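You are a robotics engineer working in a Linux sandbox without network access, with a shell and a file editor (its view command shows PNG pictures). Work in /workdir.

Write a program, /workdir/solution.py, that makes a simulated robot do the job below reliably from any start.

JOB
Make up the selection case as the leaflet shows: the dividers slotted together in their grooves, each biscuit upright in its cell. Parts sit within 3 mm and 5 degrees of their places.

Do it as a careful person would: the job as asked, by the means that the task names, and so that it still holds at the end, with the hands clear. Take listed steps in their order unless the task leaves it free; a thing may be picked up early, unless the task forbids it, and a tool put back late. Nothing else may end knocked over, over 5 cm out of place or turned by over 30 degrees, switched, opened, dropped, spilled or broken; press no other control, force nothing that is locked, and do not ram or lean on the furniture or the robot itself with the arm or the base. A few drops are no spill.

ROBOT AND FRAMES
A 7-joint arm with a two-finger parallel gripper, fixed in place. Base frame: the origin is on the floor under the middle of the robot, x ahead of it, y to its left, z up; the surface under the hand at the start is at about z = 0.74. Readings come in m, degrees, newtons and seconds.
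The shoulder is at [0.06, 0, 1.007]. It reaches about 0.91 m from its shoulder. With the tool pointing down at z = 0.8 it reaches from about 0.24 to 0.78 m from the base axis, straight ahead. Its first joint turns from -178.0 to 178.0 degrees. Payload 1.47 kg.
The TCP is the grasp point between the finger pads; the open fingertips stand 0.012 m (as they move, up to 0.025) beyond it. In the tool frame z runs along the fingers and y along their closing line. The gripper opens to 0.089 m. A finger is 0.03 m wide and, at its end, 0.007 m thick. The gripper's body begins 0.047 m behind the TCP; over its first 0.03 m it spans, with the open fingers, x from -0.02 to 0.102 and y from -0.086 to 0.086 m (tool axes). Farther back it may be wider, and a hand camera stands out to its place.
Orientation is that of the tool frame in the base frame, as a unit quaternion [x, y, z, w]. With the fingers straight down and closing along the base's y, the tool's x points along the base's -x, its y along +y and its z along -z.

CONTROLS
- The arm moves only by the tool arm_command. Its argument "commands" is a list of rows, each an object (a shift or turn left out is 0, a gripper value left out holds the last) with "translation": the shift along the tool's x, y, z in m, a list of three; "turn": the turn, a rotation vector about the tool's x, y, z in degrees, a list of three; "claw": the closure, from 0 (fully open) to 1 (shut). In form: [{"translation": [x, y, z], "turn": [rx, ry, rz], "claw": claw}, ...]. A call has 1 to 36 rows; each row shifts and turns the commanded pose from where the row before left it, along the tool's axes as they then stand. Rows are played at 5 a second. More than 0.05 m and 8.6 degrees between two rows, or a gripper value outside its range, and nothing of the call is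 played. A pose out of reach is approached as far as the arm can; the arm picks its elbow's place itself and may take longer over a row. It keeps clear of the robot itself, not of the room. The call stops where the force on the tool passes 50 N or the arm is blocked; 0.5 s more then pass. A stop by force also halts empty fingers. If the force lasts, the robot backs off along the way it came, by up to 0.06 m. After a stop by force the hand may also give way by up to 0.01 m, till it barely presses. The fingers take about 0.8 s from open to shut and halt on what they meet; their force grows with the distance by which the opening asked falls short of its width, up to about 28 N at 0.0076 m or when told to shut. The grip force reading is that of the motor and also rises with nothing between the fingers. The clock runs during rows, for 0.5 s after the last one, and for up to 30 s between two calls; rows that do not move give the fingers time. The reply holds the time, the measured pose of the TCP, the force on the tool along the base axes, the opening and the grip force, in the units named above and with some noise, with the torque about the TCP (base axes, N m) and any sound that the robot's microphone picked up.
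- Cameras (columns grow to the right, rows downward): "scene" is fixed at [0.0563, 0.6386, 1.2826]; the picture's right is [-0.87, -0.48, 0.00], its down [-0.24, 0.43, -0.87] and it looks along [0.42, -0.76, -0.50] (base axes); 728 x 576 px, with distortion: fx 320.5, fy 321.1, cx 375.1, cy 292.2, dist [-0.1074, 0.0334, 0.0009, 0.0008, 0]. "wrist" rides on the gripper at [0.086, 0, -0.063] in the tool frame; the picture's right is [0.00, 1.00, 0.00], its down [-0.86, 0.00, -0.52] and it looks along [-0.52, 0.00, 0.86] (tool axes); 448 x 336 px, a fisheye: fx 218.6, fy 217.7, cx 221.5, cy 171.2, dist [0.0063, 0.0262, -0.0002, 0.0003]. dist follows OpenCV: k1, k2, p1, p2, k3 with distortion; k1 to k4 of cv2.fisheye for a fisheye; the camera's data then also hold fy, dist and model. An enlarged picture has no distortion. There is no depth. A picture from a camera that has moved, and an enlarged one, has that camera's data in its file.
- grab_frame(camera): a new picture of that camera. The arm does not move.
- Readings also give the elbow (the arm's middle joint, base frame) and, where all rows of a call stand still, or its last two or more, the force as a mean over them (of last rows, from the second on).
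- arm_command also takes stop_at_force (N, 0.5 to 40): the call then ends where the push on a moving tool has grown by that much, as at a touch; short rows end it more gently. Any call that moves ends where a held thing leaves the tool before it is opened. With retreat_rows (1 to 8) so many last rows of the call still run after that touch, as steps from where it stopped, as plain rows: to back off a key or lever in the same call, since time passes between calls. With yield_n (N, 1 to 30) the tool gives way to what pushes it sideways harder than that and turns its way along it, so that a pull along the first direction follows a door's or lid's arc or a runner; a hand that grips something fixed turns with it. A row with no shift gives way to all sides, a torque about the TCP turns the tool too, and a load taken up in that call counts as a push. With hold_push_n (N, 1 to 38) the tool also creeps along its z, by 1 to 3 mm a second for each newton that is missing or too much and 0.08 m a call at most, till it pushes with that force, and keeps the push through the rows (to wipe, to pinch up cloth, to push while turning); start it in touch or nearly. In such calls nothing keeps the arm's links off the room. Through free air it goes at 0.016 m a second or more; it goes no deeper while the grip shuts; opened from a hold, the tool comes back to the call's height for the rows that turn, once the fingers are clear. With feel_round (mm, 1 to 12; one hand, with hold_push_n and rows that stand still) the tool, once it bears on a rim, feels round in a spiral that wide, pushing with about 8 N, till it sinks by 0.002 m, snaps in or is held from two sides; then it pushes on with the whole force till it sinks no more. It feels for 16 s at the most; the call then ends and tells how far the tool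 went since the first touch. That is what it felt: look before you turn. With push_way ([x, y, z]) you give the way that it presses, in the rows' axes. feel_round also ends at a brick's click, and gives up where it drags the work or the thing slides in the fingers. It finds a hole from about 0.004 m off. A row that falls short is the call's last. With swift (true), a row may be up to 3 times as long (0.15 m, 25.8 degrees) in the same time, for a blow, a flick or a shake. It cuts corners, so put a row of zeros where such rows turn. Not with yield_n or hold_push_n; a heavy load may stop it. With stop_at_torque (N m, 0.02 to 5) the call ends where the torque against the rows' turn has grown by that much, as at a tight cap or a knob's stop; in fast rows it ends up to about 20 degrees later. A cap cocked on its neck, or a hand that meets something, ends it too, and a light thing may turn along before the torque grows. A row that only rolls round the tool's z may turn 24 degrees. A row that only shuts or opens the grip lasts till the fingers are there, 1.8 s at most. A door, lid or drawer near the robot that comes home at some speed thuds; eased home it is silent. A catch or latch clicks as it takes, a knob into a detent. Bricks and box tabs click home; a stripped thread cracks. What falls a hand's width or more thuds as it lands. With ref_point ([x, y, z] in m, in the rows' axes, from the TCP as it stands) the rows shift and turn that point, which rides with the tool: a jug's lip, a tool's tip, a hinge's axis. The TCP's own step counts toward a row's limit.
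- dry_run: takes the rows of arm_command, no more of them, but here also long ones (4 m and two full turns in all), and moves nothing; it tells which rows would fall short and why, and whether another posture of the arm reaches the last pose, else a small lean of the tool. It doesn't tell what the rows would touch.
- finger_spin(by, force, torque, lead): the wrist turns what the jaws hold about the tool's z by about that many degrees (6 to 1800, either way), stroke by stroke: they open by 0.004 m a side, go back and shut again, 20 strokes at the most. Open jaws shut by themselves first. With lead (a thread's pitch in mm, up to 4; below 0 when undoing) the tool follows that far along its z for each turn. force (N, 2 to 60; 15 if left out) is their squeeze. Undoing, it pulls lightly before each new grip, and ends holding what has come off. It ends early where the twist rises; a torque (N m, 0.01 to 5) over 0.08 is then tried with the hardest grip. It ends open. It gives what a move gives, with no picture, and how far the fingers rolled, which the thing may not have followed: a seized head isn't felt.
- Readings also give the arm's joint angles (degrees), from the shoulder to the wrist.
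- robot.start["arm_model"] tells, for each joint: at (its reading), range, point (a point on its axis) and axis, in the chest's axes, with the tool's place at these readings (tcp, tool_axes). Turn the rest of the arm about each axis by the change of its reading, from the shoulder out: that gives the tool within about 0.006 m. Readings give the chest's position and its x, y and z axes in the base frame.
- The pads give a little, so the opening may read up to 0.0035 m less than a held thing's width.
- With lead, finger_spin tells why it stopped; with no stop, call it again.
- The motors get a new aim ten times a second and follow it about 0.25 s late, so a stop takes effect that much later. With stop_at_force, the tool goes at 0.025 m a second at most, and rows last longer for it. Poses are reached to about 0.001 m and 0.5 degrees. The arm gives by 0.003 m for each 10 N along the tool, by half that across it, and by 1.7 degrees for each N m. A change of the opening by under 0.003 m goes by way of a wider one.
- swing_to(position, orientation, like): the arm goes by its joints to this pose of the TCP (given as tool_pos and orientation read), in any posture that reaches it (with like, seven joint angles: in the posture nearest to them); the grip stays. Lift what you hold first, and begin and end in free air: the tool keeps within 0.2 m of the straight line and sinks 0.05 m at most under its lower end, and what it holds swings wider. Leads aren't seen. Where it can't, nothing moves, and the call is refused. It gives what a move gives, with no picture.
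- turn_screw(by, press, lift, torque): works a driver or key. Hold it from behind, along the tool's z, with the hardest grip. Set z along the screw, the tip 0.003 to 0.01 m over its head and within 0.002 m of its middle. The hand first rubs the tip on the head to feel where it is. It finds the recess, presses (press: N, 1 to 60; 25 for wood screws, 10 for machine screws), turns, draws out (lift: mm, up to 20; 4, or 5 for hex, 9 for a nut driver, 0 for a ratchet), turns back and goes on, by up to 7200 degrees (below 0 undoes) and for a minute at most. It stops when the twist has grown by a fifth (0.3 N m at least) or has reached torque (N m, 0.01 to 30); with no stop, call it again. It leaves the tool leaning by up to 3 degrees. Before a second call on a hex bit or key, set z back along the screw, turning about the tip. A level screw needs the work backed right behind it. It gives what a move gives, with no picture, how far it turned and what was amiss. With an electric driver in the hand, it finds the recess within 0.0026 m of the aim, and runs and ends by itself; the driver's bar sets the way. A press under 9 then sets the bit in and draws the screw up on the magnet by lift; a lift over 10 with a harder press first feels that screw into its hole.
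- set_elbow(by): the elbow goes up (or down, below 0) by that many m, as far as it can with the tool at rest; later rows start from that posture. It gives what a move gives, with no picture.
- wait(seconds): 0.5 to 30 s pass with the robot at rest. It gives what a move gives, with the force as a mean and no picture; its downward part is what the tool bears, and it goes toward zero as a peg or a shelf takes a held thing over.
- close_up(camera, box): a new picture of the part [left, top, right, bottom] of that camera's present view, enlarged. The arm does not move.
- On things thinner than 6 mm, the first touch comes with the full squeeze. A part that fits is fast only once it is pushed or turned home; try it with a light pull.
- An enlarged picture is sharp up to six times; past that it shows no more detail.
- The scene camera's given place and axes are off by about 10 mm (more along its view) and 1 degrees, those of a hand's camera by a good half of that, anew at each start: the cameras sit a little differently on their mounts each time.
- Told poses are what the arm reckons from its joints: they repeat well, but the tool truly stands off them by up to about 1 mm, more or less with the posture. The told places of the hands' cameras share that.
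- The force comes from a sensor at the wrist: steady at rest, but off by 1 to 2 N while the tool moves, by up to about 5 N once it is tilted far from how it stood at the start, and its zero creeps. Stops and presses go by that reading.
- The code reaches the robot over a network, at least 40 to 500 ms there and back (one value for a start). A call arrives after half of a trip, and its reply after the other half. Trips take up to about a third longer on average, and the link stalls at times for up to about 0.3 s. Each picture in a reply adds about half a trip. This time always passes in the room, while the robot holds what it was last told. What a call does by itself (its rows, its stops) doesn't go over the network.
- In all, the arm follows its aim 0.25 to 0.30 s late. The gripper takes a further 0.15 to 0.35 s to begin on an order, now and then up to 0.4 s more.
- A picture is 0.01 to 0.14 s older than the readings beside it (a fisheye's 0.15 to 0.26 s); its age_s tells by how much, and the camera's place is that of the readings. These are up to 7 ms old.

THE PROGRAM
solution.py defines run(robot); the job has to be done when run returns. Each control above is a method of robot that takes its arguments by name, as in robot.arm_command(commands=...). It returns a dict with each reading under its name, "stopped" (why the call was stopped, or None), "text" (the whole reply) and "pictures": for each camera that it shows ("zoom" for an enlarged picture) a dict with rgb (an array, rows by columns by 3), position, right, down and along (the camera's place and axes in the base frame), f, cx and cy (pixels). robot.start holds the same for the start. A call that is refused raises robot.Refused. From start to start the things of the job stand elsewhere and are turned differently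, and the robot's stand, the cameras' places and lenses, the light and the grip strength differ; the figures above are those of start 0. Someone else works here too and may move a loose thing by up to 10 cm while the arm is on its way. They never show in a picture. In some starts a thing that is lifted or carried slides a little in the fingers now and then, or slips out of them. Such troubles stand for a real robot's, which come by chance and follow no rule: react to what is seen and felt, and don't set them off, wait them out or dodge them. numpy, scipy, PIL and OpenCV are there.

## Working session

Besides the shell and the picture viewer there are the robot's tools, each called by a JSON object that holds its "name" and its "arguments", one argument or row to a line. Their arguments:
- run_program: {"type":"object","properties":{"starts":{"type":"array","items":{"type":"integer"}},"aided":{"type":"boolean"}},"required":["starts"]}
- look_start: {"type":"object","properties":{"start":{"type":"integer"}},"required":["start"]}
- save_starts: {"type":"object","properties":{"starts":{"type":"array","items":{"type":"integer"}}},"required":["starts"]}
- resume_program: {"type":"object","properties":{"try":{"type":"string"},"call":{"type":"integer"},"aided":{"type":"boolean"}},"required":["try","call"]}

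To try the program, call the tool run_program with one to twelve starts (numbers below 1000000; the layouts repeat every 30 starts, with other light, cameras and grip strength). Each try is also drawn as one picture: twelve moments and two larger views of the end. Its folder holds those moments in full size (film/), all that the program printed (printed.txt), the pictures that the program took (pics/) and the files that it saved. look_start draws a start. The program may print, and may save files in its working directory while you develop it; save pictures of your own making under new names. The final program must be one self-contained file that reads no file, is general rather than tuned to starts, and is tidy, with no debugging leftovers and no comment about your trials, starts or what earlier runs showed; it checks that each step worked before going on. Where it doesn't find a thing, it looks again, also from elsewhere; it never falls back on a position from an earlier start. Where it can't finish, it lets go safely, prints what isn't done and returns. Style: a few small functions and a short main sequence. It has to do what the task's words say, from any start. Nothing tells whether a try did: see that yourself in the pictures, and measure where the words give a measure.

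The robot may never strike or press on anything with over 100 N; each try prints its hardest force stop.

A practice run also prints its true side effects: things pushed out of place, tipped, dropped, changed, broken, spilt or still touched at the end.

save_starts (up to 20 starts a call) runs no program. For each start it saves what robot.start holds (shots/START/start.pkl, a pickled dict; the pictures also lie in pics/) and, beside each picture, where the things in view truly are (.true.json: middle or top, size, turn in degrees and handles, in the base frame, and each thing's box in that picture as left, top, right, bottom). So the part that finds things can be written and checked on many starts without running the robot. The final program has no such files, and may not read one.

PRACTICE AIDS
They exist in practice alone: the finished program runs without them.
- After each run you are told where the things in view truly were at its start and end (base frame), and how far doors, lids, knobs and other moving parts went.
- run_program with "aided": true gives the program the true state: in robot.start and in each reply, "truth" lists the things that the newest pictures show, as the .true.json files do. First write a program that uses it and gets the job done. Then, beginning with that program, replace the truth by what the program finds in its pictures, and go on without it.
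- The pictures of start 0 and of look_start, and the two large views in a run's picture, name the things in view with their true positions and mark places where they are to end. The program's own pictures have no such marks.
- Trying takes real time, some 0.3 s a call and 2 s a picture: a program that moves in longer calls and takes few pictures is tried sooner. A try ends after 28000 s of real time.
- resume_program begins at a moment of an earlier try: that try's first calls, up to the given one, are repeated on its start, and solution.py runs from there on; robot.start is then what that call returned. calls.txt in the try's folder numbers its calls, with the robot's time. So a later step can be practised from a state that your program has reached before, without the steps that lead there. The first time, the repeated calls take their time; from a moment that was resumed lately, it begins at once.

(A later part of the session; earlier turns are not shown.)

View /tmp/a.png

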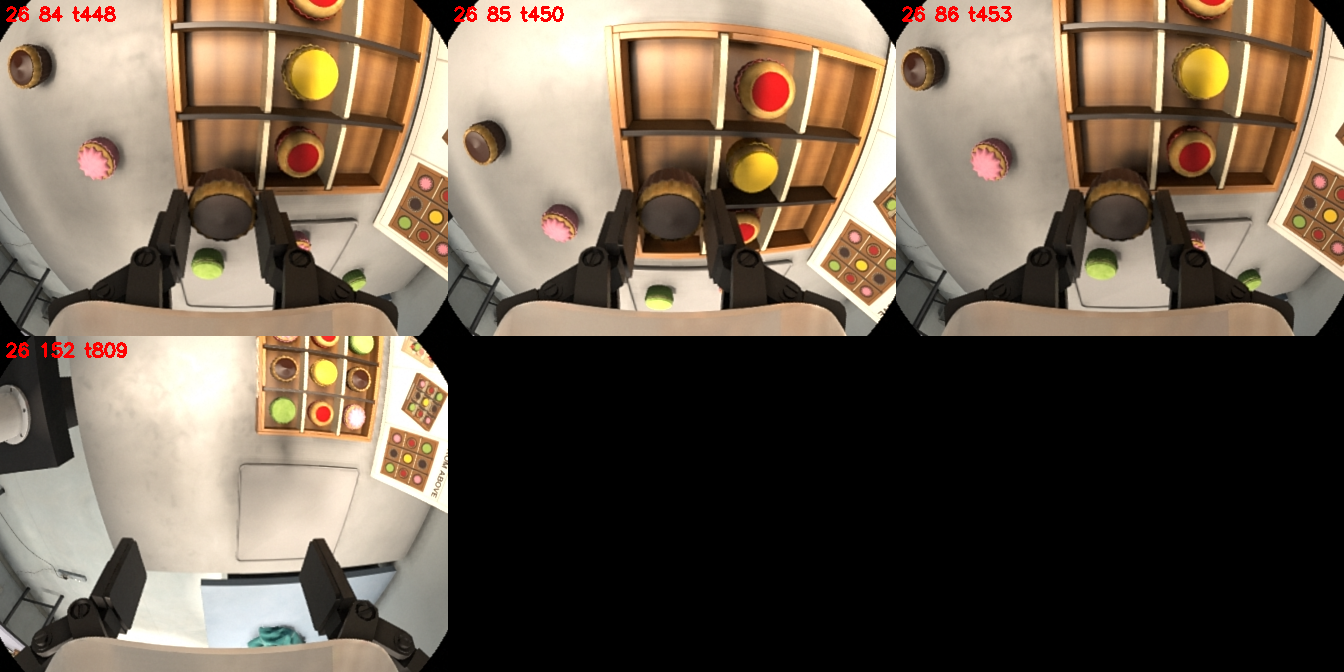

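```bash
cd /workdir && grep -E "scan$|sight|PRINT|picked|loose|tri " runs/050_start26/trace.txt | cut -c1-200 | awk '$1<300'; echo; grep -E "scan$|sight|PRINT|picked|loose|tri " runs/050_start324/trace.txt | cut -c1-200 | awk '$1<260'
```

```text
   2.7 scan
  25.4 loose cre(0.63,0.25)0.38 cre(0.60,0.08)0.36 cre(0.69,0.03)0.35 cre(0.59,0.24)0.31 bla(0.70,0.26)0.67 bla(0.67,0.25)0.61 bla(0.53,-0.25)0.45 bla(0.63,-0.35)0.37 lem(0.68,-0.26)0.54 lem(0.68,0.32
  36.5   sight 6 cream [ 0.5972  0.0581  0.748  90.    ] s0.02 err [   9.2 -183.9    0. ] dyaw -7.0 tilt 0
  36.5   sight 6 fallen cream [ 0.5884  0.1012  0.775  91.9   ] s-0.11 err [   0.4 -140.8   27. ] dyaw -5.1 tilt 0
  38.5   sight 7 cream [ 0.5935  0.0361  0.748  88.05  ] s0.03 err [   5.5 -205.9    0. ] dyaw -8.9 tilt 0
  38.5   sight 7 fallen cream [  0.5858   0.0359   0.775  268.125 ] s-0.10 err [  -2.2 -206.1   27. ] dyaw -8.9 tilt 0
  40.5   sight 8 cream [ 0.5943  0.0416  0.748  87.9   ] s0.00 err [   6.3 -200.4    0. ] dyaw -9.1 tilt 0
  40.5   sight 8 fallen cream [  0.5871   0.0417   0.775  268.475 ] s-0.10 err [  -0.9 -200.3   27. ] dyaw -8.5 tilt 0
  40.5 scan
  56.0 loose cre(0.63,0.24)0.51 cre(0.59,0.24)0.46 cre(0.69,0.03)0.34 cre(0.60,0.09)0.31 bla(0.70,0.25)0.66 bla(0.67,0.25)0.60 bla(0.65,-0.15)0.33 bla(0.53,-0.24)0.31 falen (0.90,0.55)0.30 falen (0.67
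  71.2   sight 13 cream [ 0.6748  0.0158  0.748  87.    ] s0.12 err [  46.8 -230.2    0. ] dyaw -10.0 tilt 0
  71.2   sight 13 fallen cream [ 0.6839  0.0229  0.775  89.225 ] s-0.09 err [  55.9 -223.1   27. ] dyaw -7.8 tilt 0
  74.2   sight 14 cream [  0.5882   0.2411   0.748  -82.95  ] s0.00 err [ 0.2 -0.9  0. ] dyaw 0.0 tilt 0
  74.2   sight 14 fallen cream [  0.6012   0.2145   0.7425 -83.475 ] s-1.19 err [ 13.2 -27.5  -5.5] dyaw -0.5 tilt 0
  76.1   sight 15 cream [  0.5883   0.2417   0.748  -82.95  ] s0.52 err [ 0.3 -0.3  0. ] dyaw 0.0 tilt 0
  76.1   sight 15 fallen cream [ 0.602   0.2203  0.775  98.35  ] s-1.67 err [ 14.  -21.7  27. ] dyaw 1.4 tilt 0
  78.1   tri 16 cream [  0.5883   0.2418   0.748  -82.95  ] s0.49 err [ 0.3 -0.2  0. ] dyaw 0.0 tilt 0
  87.7   picked [ 0.5885  0.242   0.781  96.8946 -0.2379  0.0955] 0.004 25.7
 106.3   sight 19 cream [ 0.6185  0.0162  0.746  90.65  ] s0.57 err [-0.5 -0.8  0. ] dyaw -0.4 tilt 0
 106.3   sight 19 fallen cream [  0.6088   0.0161   0.775  271.3   ] s-1.44 err [-10.2  -0.9  29. ] dyaw 0.3 tilt 0
 108.3   tri 20 cream [ 0.6185  0.0161  0.7465 90.65  ] s0.53 err [-0.5 -0.9  0.5] dyaw -0.4 tilt 0
 111.3   sight 21 cream [  0.6292   0.238    0.748  -82.85  ] s0.00 err [ 1.2 -8.   0. ] dyaw 0.2 tilt 0
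 111.3   sight 21 fallen cream [  0.6179   0.2479   0.775  -82.45  ] s-1.79 err [-10.1   1.9  27. ] dyaw 0.6 tilt 0
 113.2   sight 22 cream [  0.6279   0.247    0.748  -82.95  ] s0.52 err [-0.1  1.   0. ] dyaw 0.0 tilt 0
 113.2   sight 22 fallen cream [ 0.6181  0.2466  0.775  96.1   ] s-1.60 err [-9.9  0.6 27. ] dyaw -0.9 tilt 0
 115.2   tri 23 cream [  0.6279   0.2469   0.7486 -82.95  ] s0.51 err [-0.1  0.9  0.6] dyaw 0.0 tilt 0
 126.4   picked [ 0.6289  0.2472  0.7802 97.2186  0.0962  0.2376] 0.004 25.8
 143.8   sight 26 cream [ 0.681   0.0168  0.746  90.7   ] s0.62 err [-0.  -0.2  0. ] dyaw -0.3 tilt 0
 143.8   sight 26 fallen cream [ 0.6738 -0.0453  0.74   89.6   ] s-1.04 err [ -7.2 -62.3  -6. ] dyaw -1.4 tilt 0
 145.8   tri 27 cream [ 0.681   0.0169  0.746  90.7   ] s0.47 err [-0.  -0.1  0. ] dyaw -0.3 tilt 0
 149.5   sight 28 black [  0.7379   0.0137   0.748  -89.05  ] s-0.00 err [  30.9 -242.3    0. ] dyaw -6.0 tilt 0
 149.5   sight 28 fallen black [ 0.7304  0.0204  0.74   92.1   ] s-0.08 err [  23.4 -235.6   -8. ] dyaw -4.9 tilt 0
 151.5   sight 29 black [  0.7392   0.0188   0.748  -87.9   ] s0.00 err [  32.2 -237.2    0. ] dyaw -4.9 tilt 0
 151.5   sight 29 fallen black [ 0.731   0.0216  0.74   90.7   ] s-0.10 err [  24.  -234.4   -8. ] dyaw -6.3 tilt 0
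 153.5   sight 30 black [  0.7396   0.0147   0.748  -87.3   ] s-0.02 err [  32.6 -241.3    0. ] dyaw -4.3 tilt 0
 153.5   sight 30 fallen black [ 0.7283  0.0139  0.7522 92.1   ] s-0.09 err [  21.3 -242.1    4.2] dyaw -4.9 tilt 0
 153.5 scan
 165.6 loose bla(0.70,0.26)0.65 bla(0.67,0.25)0.59 bla(0.65,-0.10)0.38 bla(0.64,-0.15)0.33 falen (0.73,0.02)0.49 falen (0.64,0.32)0.24 falen (0.53,0.02)0.24 falen (0.87,0.59)0.22 lem(0.68,-0.26)0.51 l
 180.6   sight 35 black [ 0.7454  0.0165  0.748  84.8   ] s-0.06 err [  38.4 -239.5    0. ] dyaw -12.2 tilt 0
 180.6   sight 35 fallen black [  0.7281   0.0137   0.7631 272.175 ] s-0.08 err [  21.1 -242.3   15.1] dyaw -4.8 tilt 0
 182.7   sight 36 black [ 0.7326  0.0189  0.748  87.45  ] s0.03 err [  25.6 -237.1    0. ] dyaw -9.6 tilt 0
 182.7   sight 36 fallen black [  0.7313   0.022    0.74   270.    ] s-0.09 err [  24.3 -234.    -8. ] dyaw -7.0 tilt 0
 184.7   sight 37 black [ 0.7376  0.0555  0.748  90.7   ] s-0.10 err [  30.6 -200.5    0. ] dyaw -6.3 tilt 0
 184.7   sight 37 fallen black [ 0.7269  0.0555  0.7643 91.875 ] s-0.10 err [  19.9 -200.5   16.3] dyaw -5.1 tilt 0
 190.2   sight 38 black [ 0.6632 -0.0862  0.748   0.7   ] s0.21 err [  -3.8 -337.2    0. ] dyaw 83.7 tilt 0
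 190.2   sight 38 fallen black [  0.6672  -0.0914   0.74   181.55  ] s-0.08 err [   0.2 -342.4   -8. ] dyaw 84.6 tilt 0
 192.2   sight 39 black [ 0.6653 -0.0869  0.748   0.8   ] s0.20 err [  -1.7 -337.9    0. ] dyaw 83.8 tilt 0
 192.2   sight 39 fallen black [ 0.6924 -0.0905  0.74    1.95  ] s-0.06 err [  25.4 -341.5   -8. ] dyaw 84.9 tilt 0
 194.2   sight 40 black [ 0.6571 -0.0863  0.748   0.6   ] s-0.10 err [  -9.9 -337.3    0. ] dyaw 83.6 tilt 0
 194.2   sight 40 fallen black [ 0.6933 -0.0901  0.74    2.175 ] s-0.21 err [  26.3 -341.1   -8. ] dyaw 85.2 tilt 0
 198.4   sight 41 black [  0.7084   0.2554   0.748  -83.15  ] s0.52 err [ 1.4 -0.6  0. ] dyaw -0.1 tilt 0
 198.4   sight 41 fallen black [  0.718    0.2616   0.7646 -83.1   ] s-0.95 err [11.   5.6 16.6] dyaw -0.1 tilt 0
 200.4   tri 42 black [  0.7086   0.2554   0.7462 -83.2   ] s0.52 err [ 1.6 -0.6 -1.8] dyaw -0.2 tilt 0
 211.4   picked [  0.7085   0.2558   0.7776 -83.5146   0.4854  -0.0275] 0.004 25.3
 230.7   sight 45 black [  0.6503   0.0479   0.746  180.6   ] s0.46 err [ 1.3 -0.1  0. ] dyaw -0.4 tilt 0
 230.7   sight 45 fallen black [  0.6614   0.0377   0.7658 359.55  ] s-0.35 err [ 12.4 -10.3  19.8] dyaw -1.4 tilt 0
 232.8   tri 46 black [  0.6502   0.0479   0.746  180.6   ] s0.47 err [ 1.2 -0.1  0. ] dyaw -0.4 tilt 0
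 235.4   sight 47 black [ 0.6574 -0.1429  0.748   0.25  ] s0.29 err [   8.4 -190.9    2. ] dyaw -0.8 tilt 0
 235.4   sight 47 fallen black [ 0.6647 -0.1533  0.74   -0.525 ] s-0.07 err [  15.7 -201.3   -6. ] dyaw -1.5 tilt 0
 237.4   tri 48 black [ 0.6598 -0.1429  0.74   -0.2   ] s0.14 err [  10.8 -190.9   -6. ] dyaw -1.2 tilt 0
 237.4 scan
 250.2 loose bla(0.67,0.25)0.62 bla(0.65,-0.15)0.35 bla(0.53,-0.24)0.31 bla(0.76,0.16)0.29 falen (0.73,0.02)0.50 falen (0.53,0.02)0.23 falen (0.86,0.58)0.21 falen (0.68,0.09)0.21 lem(0.68,-0.26)0.52 l
 266.6   sight 53 black [  0.7397   0.0135   0.748  -87.65  ] s0.06 err [ 90.7 -34.5   2. ] dyaw -88.6 tilt 0
 266.6   sight 53 fallen black [  0.7308   0.015    0.74   -87.45  ] s0.00 err [ 81.8 -33.   -6. ] dyaw -88.4 tilt 0
 268.6   sight 54 black [  0.7396   0.0186   0.748  -88.05  ] s-0.03 err [ 90.6 -29.4   2. ] dyaw -89.0 tilt 0
 268.6   sight 54 fallen black [  0.7316   0.0162   0.74   -90.05  ] s-0.02 err [ 82.6 -31.8  -6. ] dyaw 88.9 tilt 0
 270.6   sight 55 black [  0.7334   0.0189   0.748  -92.8   ] s-0.10 err [ 84.4 -29.1   2. ] dyaw 86.2 tilt 0
 270.6   sight 55 fallen black [ 0.7293  0.0558  0.74   92.15  ] s-0.10 err [80.3  7.8 -6. ] dyaw -88.8 tilt 0
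 276.1   sight 56 black [ 0.6587 -0.1428  0.748   0.05  ] s0.31 err [   9.7 -190.8    2. ] dyaw -1.0 tilt 0
 276.1   sight 56 fallen black [ 0.6649 -0.1525  0.74   -1.2   ] s-0.09 err [  15.9 -200.5   -6. ] dyaw -2.2 tilt 0
 278.2   tri 57 black [ 0.6599 -0.1426  0.74   -0.05  ] s0.14 err [  10.9 -190.6   -6. ] dyaw -1.0 tilt 0
 282.3   sight 58 black [  0.6691   0.2509   0.748  -83.55  ] s0.50 err [ 1.1 -1.1  0. ] dyaw -0.6 tilt 0
 282.3   sight 58 fallen black [ 0.6743  0.2797  0.74   95.4   ] s-0.55 err [ 6.3 27.7 -8. ] dyaw -1.6 tilt 0
 284.3   tri 59 black [  0.6691   0.2507   0.7475 -83.45  ] s0.50 err [ 1.1 -1.3 -0.5] dyaw -0.5 tilt 0
 295.2   picked [  0.6684   0.2508   0.7793 -83.3527   0.0094   0.1618] 0.004 25.7

   5.8 scan
  26.9 loose cre(0.59,0.41)0.48 cre(0.55,0.40)0.46 cre(0.60,0.18)0.33 cre(0.62,0.14)0.28 bla(0.67,0.41)0.61 bla(0.64,0.41)0.59 bla(0.56,0.41)0.47 bla(0.49,-0.10)0.47 lem(0.63,-0.25)0.58 lem(0.58,0.46)
  37.6   sight 6 cream [ 0.5969  0.1618  0.748  82.05  ] s0.02 err [   0.9 -244.2    0. ] dyaw -7.9 tilt 0
  37.6   sight 6 fallen cream [ 0.5991  0.1581  0.74   84.9   ] s-0.09 err [   3.1 -247.9   -8. ] dyaw -5.1 tilt 0
  37.6 scan
  52.9 loose cre(0.59,0.40)0.46 cre(0.55,0.42)0.35 cre(0.60,0.18)0.34 cre(0.63,0.20)0.31 bla(0.67,0.41)0.47 bla(0.64,0.42)0.43 bla(0.65,-0.30)0.39 bla(0.56,0.41)0.39 falen (0.62,0.45)0.32 falen (0.54,
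  69.7   sight 11 cream [ 0.5963  0.1621  0.748  88.15  ] s0.02 err [   0.3 -243.9    0. ] dyaw -1.9 tilt 0
  69.7   sight 11 fallen cream [ 0.5969  0.1604  0.74   86.    ] s-0.08 err [   0.9 -245.6   -8. ] dyaw -4.0 tilt 0
  72.8   sight 12 cream [  0.556    0.4063   0.748  -89.45  ] s0.41 err [-0.   0.3  0. ] dyaw 0.5 tilt 0
  72.8   sight 12 fallen cream [  0.5454   0.4106   0.775  -90.775 ] s-0.35 err [-10.6   4.6  27. ] dyaw -0.8 tilt 0
  74.7   tri 13 cream [  0.5558   0.4066   0.7497 -89.65  ] s0.45 err [-0.2  0.6  1.7] dyaw 0.3 tilt 0
  84.2   picked [ 0.5561  0.4071  0.7817 90.3241 -0.0808  0.0813] 0.004 26.3
 101.4   sight 16 cream [ 0.574   0.1559  0.746  89.2   ] s0.50 err [-0.  -0.1  0. ] dyaw 0.2 tilt 0
 101.4   sight 16 fallen cream [  0.5641   0.1564   0.775  268.    ] s-0.87 err [-9.9  0.4 29. ] dyaw -1.0 tilt 0
 103.2   tri 17 cream [ 0.574   0.1559  0.746  89.2   ] s0.43 err [-0.  -0.1  0. ] dyaw 0.2 tilt 0
 106.4   sight 18 cream [  0.5959   0.4077   0.748  -89.55  ] s0.45 err [-0.1  1.7  0. ] dyaw 0.4 tilt 0
 106.4   sight 18 fallen cream [  0.5861   0.4055   0.7738 -90.6   ] s-0.64 err [-9.9 -0.5 25.8] dyaw -0.6 tilt 0
 108.2   tri 19 cream [  0.5959   0.4075   0.749  -89.55  ] s0.41 err [-0.1  1.5  1. ] dyaw 0.4 tilt 0
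 118.9   picked [ 0.596   0.4073  0.7823 90.0805  0.1617 -0.324 ] 0.004 25.9
 137.0   sight 22 cream [ 0.6356  0.1545  0.746  89.15  ] s0.56 err [-0.4  0.5  0. ] dyaw 0.1 tilt 0
 137.0   sight 22 fallen cream [  0.6274   0.1565   0.74   270.2   ] s-1.27 err [-8.6  2.5 -6. ] dyaw 1.2 tilt 0
 138.9   tri 23 cream [ 0.6356  0.1545  0.7465 89.15  ] s0.44 err [-0.4  0.5  0.5] dyaw 0.1 tilt 0
 144.3   sight 24 black [ 0.7328  0.1182  0.748  88.5   ] s0.11 err [  56.8 -288.8    0. ] dyaw -1.5 tilt 0
 144.3   sight 24 fallen black [  0.7159   0.1519   0.775  267.625 ] s-1.48 err [  39.9 -255.1   27. ] dyaw -2.4 tilt 0
 146.3   sight 25 black [ 0.7371  0.1165  0.748  88.25  ] s0.08 err [  61.1 -290.5    0. ] dyaw -1.8 tilt 0
 146.3   sight 25 fallen black [ 0.7262  0.119   0.775  89.    ] s-0.07 err [  50.2 -288.    27. ] dyaw -1.0 tilt 0
 148.2   sight 26 black [ 0.7306  0.1024  0.748  88.7   ] s0.12 err [  54.6 -304.6    0. ] dyaw -1.3 tilt 0
 148.2   sight 26 fallen black [  0.7151   0.1023   0.775  270.    ] s-0.06 err [  39.1 -304.7   27. ] dyaw 0.0 tilt 0
 148.2 scan
 160.7 loose bla(0.67,0.41)0.45 bla(0.64,0.41)0.45 bla(0.52,-0.30)0.39 bla(0.49,-0.11)0.39 falen (0.73,0.17)0.38 falen (0.61,0.32)0.37 falen (0.87,-0.30)0.28 falen (0.60,0.08)0.27 lem(0.63,-0.25)0.58 
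 175.9   sight 31 black [  0.7334   0.1185   0.748  -91.4   ] s0.12 err [  57.4 -288.5    0. ] dyaw -1.4 tilt 0
 175.9   sight 31 fallen black [  0.7189   0.1467   0.74   -91.675 ] s-1.68 err [  42.9 -260.3   -8. ] dyaw -1.7 tilt 0
 177.9   sight 32 black [  0.7386   0.1358   0.748  -91.5   ] s0.08 err [  62.6 -271.2    0. ] dyaw -1.5 tilt 0
 177.9   sight 32 fallen black [ 0.7271  0.1327  0.775  89.1   ] s-0.06 err [  51.1 -274.3   27. ] dyaw -0.9 tilt 0
 179.9   sight 33 black [  0.7305   0.1067   0.748  -91.3   ] s0.11 err [  54.5 -300.3    0. ] dyaw -1.3 tilt 0
 179.9   sight 33 fallen black [ 0.7152  0.1144  0.775  90.05  ] s-0.09 err [  39.2 -292.6   27. ] dyaw 0.0 tilt 0
 184.2   sight 34 black [0.5942 0.3317 0.748  0.55  ] s0.04 err [-41.8 -74.3   0. ] dyaw -89.4 tilt 0
 184.2   sight 34 fallen black [  0.5946   0.3257   0.7721 180.75  ] s-0.05 err [-41.4 -80.3  24.1] dyaw -89.2 tilt 0
 186.1   sight 35 black [0.5991 0.3318 0.748  0.8   ] s0.01 err [-36.9 -74.2   0. ] dyaw -89.2 tilt 0
 186.1   sight 35 fallen black [0.5955 0.3232 0.7552 0.85  ] s0.10 err [-40.5 -82.8   7.2] dyaw -89.2 tilt 0
 188.1   sight 36 black [0.5909 0.332  0.748  0.5   ] s0.04 err [-45.1 -74.    0. ] dyaw -89.5 tilt 0
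 188.1   sight 36 fallen black [0.591  0.3246 0.775  0.85  ] s-0.06 err [-45.  -81.4  27. ] dyaw -89.2 tilt 0
 193.7   sight 37 black [  0.6758   0.4068   0.748  -89.4   ] s0.47 err [-0.2 -0.2  0. ] dyaw 0.6 tilt 0
 193.7   sight 37 fallen black [  0.6654   0.4054   0.7734 -88.3   ] s-0.98 err [-10.6  -1.6  25.4] dyaw 1.7 tilt 0
 195.7   tri 38 black [  0.6757   0.4071   0.7471 -89.5   ] s0.46 err [-0.3  0.1 -0.9] dyaw 0.5 tilt 0
 205.3   picked [ 0.675   0.4054  0.7788 90.4348  5.1756 -2.9385] 0.004 25.8
 225.7   sight 41 black [  0.6067   0.1875   0.746  179.1   ] s0.44 err [1.7 0.5 0. ] dyaw 0.1 tilt 0
 225.7   sight 41 fallen black [  0.6042   0.1956   0.74   180.05  ] s-0.09 err [-0.8  8.6 -6. ] dyaw 1.0 tilt 0
 227.6   tri 42 black [  0.6069   0.1875   0.7448 179.1   ] s0.44 err [ 1.9  0.5 -1.2] dyaw 0.1 tilt 0
 231.8   sight 43 black [  0.6373   0.4058   0.748  -89.65  ] s0.50 err [ 0.3 -0.2  0. ] dyaw 0.3 tilt 0
 231.8   sight 43 fallen black [ 0.6474  0.4051  0.7553 90.075 ] s-1.14 err [10.4 -0.9  7.3] dyaw 0.1 tilt 0
 233.8   tri 44 black [  0.6373   0.4056   0.7455 -89.75  ] s0.49 err [ 0.3 -0.4 -2.5] dyaw 0.2 tilt 0
 244.7   picked [  0.6373   0.4059   0.7775 -89.8388  -0.4049   0.2437] 0.004 25.4
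```

{"name": "run_program", "arguments": {
  "starts": [448,453,449,312,316,318,395,389,422,348,337,363],
  "aided": true
}}

```text
start 448: the program ran to its end; ended at 665 s after 348 calls; force stops 0; side effects: none; picture: runs/051_start448/film.png
truly, at the start (base frame, m): selection case middle [0.587, 0.155, 0.755], turned -81.0 degrees; cream divider middle [0.461, 0.419, 0.76], turned -93.0 degrees; cream divider middle [0.501, 0.417, 0.76], turned -93.0 degrees; black divider middle [0.54, 0.415, 0.76], turned -93.0 degrees; black divider middle [0.58, 0.413, 0.76], turned -93.0 degrees; iced gem middle [0.777, -0.124, 0.754], turned -173.0 degrees; chocolate cup middle [0.622, -0.046, 0.757], turned 161.0 degrees; pistachio macaron middle [0.767, -0.227, 0.754], turned -73.0 degrees; jam drop middle [0.402, -0.156, 0.754], turned -52.0 degrees; lemon round middle [0.528, -0.18, 0.757], turned -25.0 degrees; jam drop middle [0.421, 0.174, 0.754], turned 147.0 degrees; pistachio macaron middle [0.371, 0.054, 0.754], turned 158.0 degrees; chocolate cup middle [0.531, -0.09, 0.757], turned -12.0 degrees; iced gem middle [0.657, -0.151, 0.757], turned 99.0 degrees; baking tray middle [0.604, -0.091, 0.744], turned -91.0 degrees
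truly, at the end (base frame, m): selection case middle [0.587, 0.154, 0.755], turned -81.0 degrees; cream divider middle [0.557, 0.149, 0.758], turned -81.0 degrees; cream divider middle [0.618, 0.159, 0.758], turned -81.0 degrees; black divider middle [0.592, 0.123, 0.758], turned -171.0 degrees; black divider middle [0.582, 0.184, 0.758], turned -171.0 degrees; iced gem middle [0.659, 0.103, 0.759], turned 107.0 degrees; chocolate cup middle [0.527, 0.145, 0.759], turned 170.0 degrees; pistachio macaron middle [0.639, 0.224, 0.759], turned -4.0 degrees; jam drop middle [0.578, 0.215, 0.759], turned -45.0 degrees; lemon round middle [0.588, 0.155, 0.759], turned -26.0 degrees; jam drop middle [0.596, 0.093, 0.759], turned -136.0 degrees; pistachio macaron middle [0.535, 0.083, 0.759], turned 166.0 degrees; chocolate cup middle [0.648, 0.164, 0.759], turned -5.0 degrees; iced gem middle [0.518, 0.206, 0.759], turned 108.0 degrees; baking tray middle [0.604, -0.091, 0.744], turned -91.0 degrees

start 453: the program ran to its end; ended at 600 s after 362 calls; force stops 0; side effects: none; picture: runs/051_start453/film.png
truly, at the start (base frame, m): selection case middle [0.52, 0.055, 0.755], turned -79.0 degrees; cream divider middle [0.585, 0.308, 0.76], turned -103.0 degrees; cream divider middle [0.624, 0.299, 0.76], turned -103.0 degrees; black divider middle [0.663, 0.29, 0.76], turned -103.0 degrees; black divider middle [0.702, 0.281, 0.76], turned -103.0 degrees; iced gem middle [0.594, -0.185, 0.757], turned 3.0 degrees; chocolate cup middle [0.52, -0.132, 0.757], turned 127.0 degrees; pistachio macaron middle [0.671, -0.114, 0.757], turned -133.0 degrees; jam drop middle [0.804, -0.248, 0.754], turned -8.0 degrees; lemon round middle [0.546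, -0.256, 0.757], turned -115.0 degrees; jam drop middle [0.689, -0.026, 0.754], turned -131.0 degrees; pistachio macaron middle [0.575, -0.338, 0.754], turned 118.0 degrees; chocolate cup middle [0.365, -0.284, 0.754], turned 36.0 degrees; iced gem middle [0.397, -0.108, 0.754], turned 75.0 degrees; baking tray middle [0.593, -0.202, 0.744], turned -90.0 degrees; selection leaflet middle [0.869, 0.041, 0.873], turned -88.0 degrees
truly, at the end (base frame, m): selection case middle [0.521, 0.055, 0.755], turned -79.0 degrees; cream divider middle [0.49, 0.049, 0.758], turned -79.0 degrees; cream divider middle [0.552, 0.061, 0.758], turned -79.0 degrees; black divider middle [0.527, 0.025, 0.758], turned -169.0 degrees; black divider middle [0.515, 0.086, 0.758], turned -169.0 degrees; iced gem middle [0.45, 0.105, 0.759], turned 14.0 degrees; chocolate cup middle [0.46, 0.044, 0.759], turned 135.0 degrees; pistachio macaron middle [0.473, -0.017, 0.759], turned -122.0 degrees; jam drop middle [0.509, 0.117, 0.759], turned -68.0 degrees; lemon round middle [0.521, 0.056, 0.759], turned -46.0 degrees; jam drop middle [0.532, -0.006, 0.759], turned -119.0 degrees; pistachio macaron middle [0.571, 0.128, 0.759], turned 130.0 degrees; chocolate cup middle [0.583, 0.068, 0.759], turned 46.0 degrees; iced gem middle [0.594, 0.006, 0.759], turned 88.0 degrees; baking tray middle [0.593, -0.202, 0.744], turned -90.0 degrees; selection leaflet middle [0.869, 0.041, 0.873], turned -88.0 degrees

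start 449: the program ran to its end; ended at 536 s after 371 calls; force stops 0; side effects: none; picture: runs/051_start449/film.png
truly, at the start (base frame, m): selection case middle [0.609, 0.113, 0.755], turned -94.0 degrees; cream divider middle [0.554, 0.347, 0.76], turned -85.0 degrees; cream divider middle [0.594, 0.351, 0.76], turned -85.0 degrees; black divider middle [0.634, 0.355, 0.76], turned -85.0 degrees; black divider middle [0.674, 0.358, 0.76], turned -85.0 degrees; iced gem middle [0.675, -0.067, 0.757], turned 84.0 degrees; chocolate cup middle [0.775, -0.235, 0.754], turned 151.0 degrees; pistachio macaron middle [0.626, -0.285, 0.754], turned -2.0 degrees; jam drop middle [0.37, -0.133, 0.754], turned -56.0 degrees; lemon round middle [0.704, -0.288, 0.754], turned -100.0 degrees; jam drop middle [0.524, -0.126, 0.757], turned 73.0 degrees; pistachio macaron middle [0.651, -0.21, 0.757], turned 177.0 degrees; chocolate cup middle [0.367, 0.058, 0.754], turned -66.0 degrees; iced gem middle [0.595, -0.089, 0.757], turned 89.0 degrees; fuse cap middle [0.528, 0.511, 0.751], turned 90.0 degrees; divider rack middle [0.614, 0.353, 0.748], turned -85.0 degrees
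truly, at the end (base frame, m): selection case middle [0.609, 0.113, 0.755], turned -94.0 degrees; cream divider middle [0.578, 0.115, 0.758], turned -94.0 degrees; cream divider middle [0.64, 0.111, 0.758], turned -94.0 degrees; black divider middle [0.611, 0.144, 0.758], turned -4.0 degrees; black divider middle [0.607, 0.082, 0.758], turned -4.0 degrees; iced gem middle [0.665, 0.046, 0.759], turned 78.0 degrees; chocolate cup middle [0.547, 0.117, 0.759], turned 76.0 degrees; pistachio macaron middle [0.543, 0.057, 0.759], turned -43.0 degrees; jam drop middle [0.605, 0.051, 0.759], turned -61.0 degrees; lemon round middle [0.609, 0.113, 0.759], turned -105.0 degrees; jam drop middle [0.614, 0.175, 0.759], turned 70.0 degrees; pistachio macaron middle [0.676, 0.171, 0.759], turned 173.0 degrees; chocolate cup middle [0.671, 0.108, 0.759], turned -70.0 degrees; iced gem middle [0.553, 0.179, 0.759], turned 81.0 degrees; baking tray middle [0.593, -0.152, 0.744], turned -90.0 degrees; selection leaflet middle [0.855, 0.058, 0.873], turned -90.0 degrees

start 312: the program ran to its end; ended at 489 s after 330 calls; force stops 0; side effects: none; picture: runs/051_start312/film.png
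truly, at the start (base frame, m): selection case middle [0.599, 0.097, 0.755], turned -88.0 degrees; cream divider middle [0.424, 0.343, 0.76], turned -82.0 degrees; cream divider middle [0.463, 0.348, 0.76], turned -82.0 degrees; black divider middle [0.503, 0.353, 0.76], turned -82.0 degrees; black divider middle [0.543, 0.359, 0.76], turned -82.0 degrees; iced gem middle [0.805, -0.103, 0.754], turned -165.0 degrees; chocolate cup middle [0.399, -0.135, 0.754], turned 112.0 degrees; pistachio macaron middle [0.662, -0.188, 0.757], turned 149.0 degrees; jam drop middle [0.52, -0.222, 0.757], turned -159.0 degrees; lemon round middle [0.373, 0.013, 0.754], turned -126.0 degrees; jam drop middle [0.59, -0.116, 0.757], turned 84.0 degrees; pistachio macaron middle [0.524, -0.302, 0.754], turned -30.0 degrees; chocolate cup middle [0.385, 0.093, 0.754], turned -22.0 degrees; iced gem middle [0.516, -0.118, 0.757], turned 149.0 degrees; baking tray middle [0.593, -0.152, 0.744], turned -90.0 degrees
truly, at the end (base frame, m): selection case middle [0.599, 0.097, 0.755], turned -88.0 degrees; cream divider middle [0.569, 0.096, 0.758], turned -88.0 degrees; cream divider middle [0.631, 0.098, 0.758], turned -88.0 degrees; black divider middle [0.601, 0.066, 0.758], turned 2.0 degrees; black divider middle [0.598, 0.128, 0.758], turned 2.0 degrees; iced gem middle [0.535, 0.156, 0.759], turned -94.0 degrees; chocolate cup middle [0.662, 0.099, 0.759], turned 114.0 degrees; pistachio macaron middle [0.54, 0.033, 0.759], turned 150.0 degrees; jam drop middle [0.597, 0.159, 0.759], turned -157.0 degrees; lemon round middle [0.6, 0.097, 0.759], turned -62.0 degrees; jam drop middle [0.602, 0.034, 0.759], turned 84.0 degrees; pistachio macaron middle [0.659, 0.16, 0.759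], turned -29.0 degrees; chocolate cup middle [0.537, 0.094, 0.759], turned -19.0 degrees; iced gem middle [0.664, 0.037, 0.759], turned 150.0 degrees; baking tray middle [0.593, -0.152, 0.744], turned -90.0 degrees

start 316: the program ran to its end; ended at 603 s after 330 calls; force stops 0; side effects: none; picture: runs/051_start316/film.png
truly, at the start (base frame, m): selection case middle [0.514, 0.248, 0.755], turned -96.0 degrees; cream divider middle [0.451, 0.538, 0.76], turned -109.0 degrees; cream divider middle [0.488, 0.525, 0.76], turned -109.0 degrees; black divider middle [0.526, 0.512, 0.76], turned -109.0 degrees; black divider middle [0.564, 0.499, 0.76], turned -109.0 degrees; iced gem middle [0.4, -0.061, 0.754], turned 72.0 degrees; chocolate cup middle [0.579, 0.083, 0.757], turned -109.0 degrees; pistachio macaron middle [0.676, 0.052, 0.757], turned -141.0 degrees; jam drop middle [0.367, 0.06, 0.754], turned -114.0 degrees; lemon round middle [0.577, -0.139, 0.754], turned 32.0 degrees; jam drop middle [0.663, 0.144, 0.754], turned 83.0 degrees; pistachio macaron middle [0.566, -0.014, 0.757], turned -49.0 degrees; chocolate cup middle [0.437, 0.08, 0.754], turned 133.0 degrees; iced gem middle [0.676, 0.304, 0.754], turned 158.0 degrees; divider rack middle [0.507, 0.519, 0.748], turned -109.0 degrees
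truly, at the end (base frame, m): selection case middle [0.51, 0.248, 0.755], turned -95.0 degrees; cream divider middle [0.479, 0.251, 0.758], turned -95.0 degrees; cream divider middle [0.541, 0.245, 0.758], turned -95.0 degrees; black divider middle [0.513, 0.278, 0.758], turned 175.0 degrees; black divider middle [0.507, 0.217, 0.758], turned 175.0 degrees; iced gem middle [0.566, 0.181, 0.759], turned 67.0 degrees; pistachio macaron middle [0.442, 0.192, 0.759], turned -148.0 degrees; jam drop middle [0.503, 0.186, 0.759], turned 76.0 degrees; iced gem middle [0.454, 0.315, 0.759], turned 152.0 degrees; baking tray middle [0.593, -0.002, 0.744], turned -90.0 degrees

start 318: the program ran to its end; ended at 539 s after 353 calls; force stops 0; side effects: none; picture: runs/051_start318/film.png
truly, at the start (base frame, m): selection case middle [0.732, 0.205, 0.755], turned -2.0 degrees; cream divider middle [0.504, 0.419, 0.76], turned -61.0 degrees; cream divider middle [0.539, 0.438, 0.76], turned -61.0 degrees; black divider middle [0.574, 0.458, 0.76], turned -61.0 degrees; black divider middle [0.609, 0.477, 0.76], turned -61.0 degrees; iced gem middle [0.67, -0.129, 0.757], turned 1.0 degrees; chocolate cup middle [0.687, 0.013, 0.757], turned -65.0 degrees; pistachio macaron middle [0.463, -0.1, 0.754], turned 55.0 degrees; jam drop middle [0.487, -0.185, 0.754], turned -81.0 degrees; lemon round middle [0.732, -0.055, 0.757], turned 64.0 degrees; jam drop middle [0.667, -0.187, 0.754], turned 81.0 degrees; pistachio macaron middle [0.451, 0.059, 0.754], turned 164.0 degrees; chocolate cup middle [0.466, 0.187, 0.754], turned -15.0 degrees; iced gem middle [0.766, 0.018, 0.757], turned 26.0 degrees; divider rack middle [0.556, 0.448, 0.748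], turned -61.0 degrees
truly, at the end (base frame, m): selection case middle [0.732, 0.206, 0.755], turned -2.0 degrees; cream divider middle [0.734, 0.237, 0.758], turned -2.0 degrees; cream divider middle [0.731, 0.174, 0.758], turned -2.0 degrees; black divider middle [0.701, 0.206, 0.758], turned -92.0 degrees; black divider middle [0.763, 0.204, 0.758], turned -92.0 degrees; iced gem middle [0.669, 0.146, 0.759], turned 1.0 degrees; chocolate cup middle [0.735, 0.267, 0.759], turned 24.0 degrees; pistachio macaron middle [0.792, 0.142, 0.759], turned 144.0 degrees; jam drop middle [0.795, 0.204, 0.759], turned 8.0 degrees; lemon round middle [0.733, 0.206, 0.759], turned 60.0 degrees; jam drop middle [0.67, 0.207, 0.759], turned 78.0 degrees; pistachio macaron middle [0.674, 0.271, 0.759], turned 165.0 degrees; chocolate cup middle [0.731, 0.144, 0.759], turned -15.0 degrees; iced gem middle [0.796, 0.265, 0.759], turned 103.0 degrees; baking tray middle [0.693, -0.052, 0.744], turned -90.0 degrees

start 395: the program ran to its end; ended at 584 s after 348 calls; force stops 0; side effects: none; picture: runs/051_start395/film.png
truly, at the start (base frame, m): selection case middle [0.596, 0.208, 0.755], turned -90.0 degrees; cream divider middle [0.468, 0.462, 0.76], turned -97.0 degrees; cream divider middle [0.508, 0.457, 0.76], turned -97.0 degrees; black divider middle [0.548, 0.453, 0.76], turned -97.0 degrees; black divider middle [0.588, 0.448, 0.76], turned -97.0 degrees; iced gem middle [0.439, 0.187, 0.754], turned 117.0 degrees; chocolate cup middle [0.331, 0.026, 0.754], turned 0.0 degrees; pistachio macaron middle [0.852, -0.17, 0.754], turned -107.0 degrees; jam drop middle [0.563, -0.135, 0.757], turned -44.0 degrees; lemon round middle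 [0.69, -0.106, 0.757], turned -84.0 degrees; jam drop middle [0.363, 0.123, 0.754], turned 131.0 degrees; pistachio macaron middle [0.669, 0.03, 0.757], turned 11.0 degrees; chocolate cup middle [0.521, -0.009, 0.757], turned 5.0 degrees; iced gem middle [0.419, -0.05, 0.754], turned 12.0 degrees; baking tray middle [0.594, -0.045, 0.744], turned -90.0 degrees
truly, at the end (base frame, m): selection case middle [0.598, 0.208, 0.755], turned -89.0 degrees; cream divider middle [0.566, 0.207, 0.758], turned -89.0 degrees; cream divider middle [0.629, 0.208, 0.758], turned -89.0 degrees; black divider middle [0.597, 0.238, 0.758], turned -180.0 degrees; black divider middle [0.598, 0.177, 0.758], turned -179.0 degrees; iced gem middle [0.535, 0.269, 0.759], turned 119.0 degrees; chocolate cup middle [0.66, 0.209, 0.759], turned 0.0 degrees; pistachio macaron middle [0.66, 0.271, 0.759], turned -27.0 degrees; jam drop middle [0.597, 0.27, 0.759], turned -44.0 degrees; lemon round middle [0.598, 0.208, 0.759], turned -4.0 degrees; jam drop middle [0.598, 0.145, 0.759], turned 131.0 degrees; pistachio macaron middle [0.537, 0.145, 0.759], turned 12.0 degrees; chocolate cup middle [0.536, 0.207, 0.759], turned 6.0 degrees; iced gem middle [0.662, 0.147, 0.759], turned 13.0 degrees; baking tray middle [0.594, -0.045, 0.744], turned -90.0 degrees

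start 389: the program ran to its end; ended at 680 s after 376 calls; force stops 0; side effects: none; picture: runs/051_start389/film.png
truly, at the start (base frame, m): selection case middle [0.609, 0.113, 0.755], turned -94.0 degrees; cream divider middle [0.554, 0.348, 0.76], turned -85.0 degrees; cream divider middle [0.594, 0.351, 0.76], turned -85.0 degrees; black divider middle [0.634, 0.355, 0.76], turned -85.0 degrees; black divider middle [0.674, 0.358, 0.76], turned -85.0 degrees; iced gem middle [0.675, -0.067, 0.757], turned 84.0 degrees; chocolate cup middle [0.775, -0.235, 0.754], turned 151.0 degrees; pistachio macaron middle [0.626, -0.285, 0.754], turned -2.0 degrees; jam drop middle [0.37, -0.133, 0.754], turned -56.0 degrees; lemon round middle [0.704, -0.288, 0.754], turned -100.0 degrees; jam drop middle [0.524, -0.126, 0.757], turned 73.0 degrees; pistachio macaron middle [0.651, -0.21, 0.757], turned 178.0 degrees; chocolate cup middle [0.367, 0.058, 0.754], turned -66.0 degrees; iced gem middle [0.595, -0.089, 0.757], turned 89.0 degrees; baking tray middle [0.593, -0.152, 0.744], turned -90.0 degrees
truly, at the end (base frame, m): selection case middle [0.608, 0.113, 0.755], turned -94.0 degrees; cream divider middle [0.578, 0.115, 0.758], turned -94.0 degrees; cream divider middle [0.64, 0.111, 0.758], turned -94.0 degrees; black divider middle [0.611, 0.144, 0.758], turned -4.0 degrees; black divider middle [0.606, 0.082, 0.758], turned -4.0 degrees; iced gem middle [0.665, 0.047, 0.759], turned 77.0 degrees; chocolate cup middle [0.546, 0.118, 0.759], turned 87.0 degrees; pistachio macaron middle [0.542, 0.056, 0.759], turned -9.0 degrees; jam drop middle [0.603, 0.053, 0.759], turned -60.0 degrees; lemon round middle [0.608, 0.113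, 0.759], turned -105.0 degrees; jam drop middle [0.613, 0.175, 0.759], turned 71.0 degrees; pistachio macaron middle [0.675, 0.171, 0.759], turned 173.0 degrees; chocolate cup middle [0.67, 0.108, 0.759], turned -70.0 degrees; iced gem middle [0.551, 0.18, 0.759], turned 84.0 degrees; baking tray middle [0.593, -0.152, 0.744], turned -90.0 degrees; selection leaflet middle [0.855, 0.059, 0.873], turned -90.0 degrees

start 422: the program ran to its end; ended at 598 s after 380 calls; force stops 0; side effects: none; picture: runs/051_start422/film.png
truly, at the start (base frame, m): selection case middle [0.611, 0.048, 0.755], turned -77.0 degrees; cream divider middle [0.566, 0.282, 0.76], turned -85.0 degrees; cream divider middle [0.605, 0.286, 0.76], turned -85.0 degrees; black divider middle [0.645, 0.289, 0.76], turned -85.0 degrees; black divider middle [0.685, 0.293, 0.76], turned -85.0 degrees; iced gem middle [0.369, -0.186, 0.754], turned -41.0 degrees; chocolate cup middle [0.398, -0.309, 0.754], turned -53.0 degrees; pistachio macaron middle [0.536, -0.273, 0.757], turned 110.0 degrees; jam drop middle [0.416, -0.095, 0.754], turned 74.0 degrees; lemon round middle [0.63, -0.284, 0.757], turned -7.0 degrees; jam drop middle [0.856, -0.208, 0.754], turned 109.0 degrees; pistachio macaron middle [0.428, 0.125, 0.754], turned -31.0 degrees; chocolate cup middle [0.443, 0.034, 0.754], turned 13.0 degrees; iced gem middle [0.596, -0.198, 0.757], turned 102.0 degrees; divider rack middle [0.625, 0.288, 0.748], turned -85.0 degrees; fuse cap middle [0.528, 0.461, 0.751], turned 90.0 degrees
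truly, at the end (base frame, m): selection case middle [0.611, 0.048, 0.755], turned -78.0 degrees; cream divider middle [0.58, 0.042, 0.758], turned -78.0 degrees; cream divider middle [0.641, 0.055, 0.758], turned -78.0 degrees; black divider middle [0.617, 0.018, 0.758], turned -167.0 degrees; black divider middle [0.604, 0.079, 0.758], turned 12.0 degrees; iced gem middle [0.685, 0.001, 0.759], turned -25.0 degrees; chocolate cup middle [0.672, 0.062, 0.759], turned -42.0 degrees; pistachio macaron middle [0.657, 0.122, 0.759], turned 122.0 degrees; jam drop middle [0.597, 0.107, 0.759], turned 87.0 degrees; lemon round middle [0.611, 0.048, 0.759], turned -1.0 degrees; jam drop middle [0.624, -0.012, 0.759], turned 121.0 degrees; pistachio macaron middle [0.565, -0.025, 0.759], turned -20.0 degrees; chocolate cup middle [0.55, 0.036, 0.759], turned 24.0 degrees; iced gem middle [0.537, 0.094, 0.759], turned 114.0 degrees; baking tray middle [0.593, -0.202, 0.744], turned -90.0 degrees; selection leaflet middle [0.848, 0.055, 0.873], turned -90.0 degrees

start 348: the program ran to its end; ended at 518 s after 336 calls; force stops 0; side effects: none; picture: runs/051_start348/film.png
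truly, at the start (base frame, m): selection case middle [0.732, 0.205, 0.755], turned -2.0 degrees; cream divider middle [0.504, 0.419, 0.76], turned -61.0 degrees; cream divider middle [0.539, 0.438, 0.76], turned -61.0 degrees; black divider middle [0.574, 0.458, 0.76], turned -61.0 degrees; black divider middle [0.609, 0.477, 0.76], turned -61.0 degrees; iced gem middle [0.67, -0.129, 0.757], turned 1.0 degrees; chocolate cup middle [0.687, 0.013, 0.757], turned -65.0 degrees; pistachio macaron middle [0.463, -0.1, 0.754], turned 55.0 degrees; jam drop middle [0.487, -0.185, 0.754], turned -81.0 degrees; lemon round middle [0.732, -0.055, 0.757], turned 64.0 degrees; jam drop middle [0.667, -0.187, 0.754], turned 81.0 degrees; pistachio macaron middle [0.451, 0.059, 0.754], turned 164.0 degrees; chocolate cup middle [0.466, 0.187, 0.754], turned -15.0 degrees; iced gem middle [0.766, 0.018, 0.757], turned 26.0 degrees; baking tray middle [0.693, -0.052, 0.744], turned -90.0 degrees
truly, at the end (base frame, m): selection case middle [0.734, 0.205, 0.755], turned -2.0 degrees; cream divider middle [0.735, 0.237, 0.758], turned -2.0 degrees; cream divider middle [0.733, 0.174, 0.758], turned -2.0 degrees; black divider middle [0.702, 0.206, 0.758], turned -92.0 degrees; black divider middle [0.764, 0.204, 0.758], turned -92.0 degrees; iced gem middle [0.67, 0.145, 0.759], turned -1.0 degrees; chocolate cup middle [0.737, 0.267, 0.759], turned 23.0 degrees; pistachio macaron middle [0.793, 0.142, 0.759], turned 143.0 degrees; jam drop middle [0.797, 0.204, 0.759], turned -172.0 degrees; lemon round middle [0.734, 0.206, 0.759], turned 60.0 degrees; jam drop middle [0.672, 0.206, 0.759], turned 78.0 degrees; pistachio macaron middle [0.674, 0.269, 0.759], turned 163.0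 degrees; chocolate cup middle [0.731, 0.144, 0.759], turned -15.0 degrees; iced gem middle [0.798, 0.264, 0.759], turned 102.0 degrees; baking tray middle [0.693, -0.052, 0.744], turned -90.0 degrees

start 337: the program ran to its end; ended at 528 s after 333 calls; force stops 0; side effects: none; picture: runs/051_start337/film.png
truly, at the start (base frame, m): selection case middle [0.63, 0.256, 0.755], turned -87.0 degrees; cream divider middle [0.422, 0.475, 0.76], turned -70.0 degrees; cream divider middle [0.459, 0.489, 0.76], turned -70.0 degrees; black divider middle [0.497, 0.503, 0.76], turned -70.0 degrees; black divider middle [0.534, 0.517, 0.76], turned -70.0 degrees; iced gem middle [0.527, 0.069, 0.757], turned 131.0 degrees; chocolate cup middle [0.343, 0.077, 0.754], turned 148.0 degrees; pistachio macaron middle [0.59, 0.002, 0.757], turned -96.0 degrees; jam drop middle [0.561, -0.077, 0.757], turned -150.0 degrees; lemon round middle [0.809, -0.048, 0.754], turned 48.0 degrees; jam drop middle [0.407, -0.048, 0.754], turned -66.0 degrees; pistachio macaron middle [0.38, 0.184, 0.754], turned 172.0 degrees; chocolate cup middle [0.604, 0.062, 0.757], turned 90.0 degrees; iced gem middle [0.657, -0.038, 0.757], turned -98.0 degrees; divider rack middle [0.478, 0.496, 0.748], turned -70.0 degrees
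truly, at the end (base frame, m): selection case middle [0.629, 0.257, 0.755], turned -87.0 degrees; cream divider middle [0.597, 0.255, 0.758], turned -87.0 degrees; cream divider middle [0.66, 0.258, 0.758], turned -87.0 degrees; black divider middle [0.63, 0.225, 0.758], turned 3.0 degrees; black divider middle [0.627, 0.287, 0.758], turned 3.0 degrees; iced gem middle [0.564, 0.316, 0.759], turned 132.0 degrees; chocolate cup middle [0.69, 0.259, 0.759], turned 150.0 degrees; pistachio macaron middle [0.571, 0.192, 0.759], turned -96.0 degrees; jam drop middle [0.626, 0.319, 0.759], turned -68.0 degrees; lemon round middle [0.627, 0.256, 0.759], turned 122.0 degrees; jam drop middle [0.631, 0.195, 0.759], turned -63.0 degrees; pistachio macaron middle [0.688, 0.321, 0.759], turned 173.0 degrees; chocolate cup middle [0.567, 0.253, 0.759], turned 93.0 degrees; iced gem middle [0.693, 0.197, 0.759], turned -98.0 degrees; baking tray middle [0.593, -0.002, 0.744], turned -90.0 degrees

start 363: the program ran to its end; ended at 537 s after 361 calls; force stops 0; side effects: none; picture: runs/051_start363/film.png
truly, at the start (base frame, m): selection case middle [0.521, 0.055, 0.755], turned -80.0 degrees; cream divider middle [0.585, 0.308, 0.76], turned -103.0 degrees; cream divider middle [0.624, 0.299, 0.76], turned -103.0 degrees; black divider middle [0.663, 0.29, 0.76], turned -103.0 degrees; black divider middle [0.702, 0.281, 0.76], turned -103.0 degrees; iced gem middle [0.594, -0.185, 0.757], turned 3.0 degrees; chocolate cup middle [0.52, -0.132, 0.757], turned 127.0 degrees; pistachio macaron middle [0.671, -0.114, 0.757], turned -133.0 degrees; jam drop middle [0.804, -0.249, 0.754], turned -8.0 degrees; lemon round middle [0.546, -0.256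, 0.757], turned -115.0 degrees; jam drop middle [0.689, -0.026, 0.754], turned -131.0 degrees; pistachio macaron middle [0.575, -0.338, 0.754], turned 118.0 degrees; chocolate cup middle [0.365, -0.284, 0.754], turned 36.0 degrees; iced gem middle [0.397, -0.108, 0.754], turned 75.0 degrees; divider rack middle [0.643, 0.294, 0.748], turned -103.0 degrees; fuse cap middle [0.528, 0.461, 0.751], turned 90.0 degrees
truly, at the end (base frame, m): selection case middle [0.521, 0.055, 0.755], turned -79.0 degrees; cream divider middle [0.49, 0.049, 0.758], turned -79.0 degrees; cream divider middle [0.551, 0.061, 0.758], turned -79.0 degrees; black divider middle [0.526, 0.024, 0.758], turned 10.0 degrees; black divider middle [0.515, 0.085, 0.758], turned 11.0 degrees; iced gem middle [0.449, 0.105, 0.759], turned 13.0 degrees; chocolate cup middle [0.46, 0.043, 0.759], turned 135.0 degrees; pistachio macaron middle [0.47, -0.017, 0.759], turned -122.0 degrees; jam drop middle [0.51, 0.115, 0.759], turned -68.0 degrees; lemon round middle [0.521, 0.055, 0.759], turned -54.0 degrees; jam drop middle [0.532, -0.006, 0.759], turned -119.0 degrees; pistachio macaron middle [0.569, 0.128, 0.759], turned 129.0 degrees; chocolate cup middle [0.582, 0.066, 0.759], turned 45.0 degrees; iced gem middle [0.593, 0.006, 0.759], turned 88.0 degrees; baking tray middle [0.593, -0.202, 0.744], turned -90.0 degrees; selection leaflet middle [0.869, 0.04, 0.873], turned -88.0 degrees
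```

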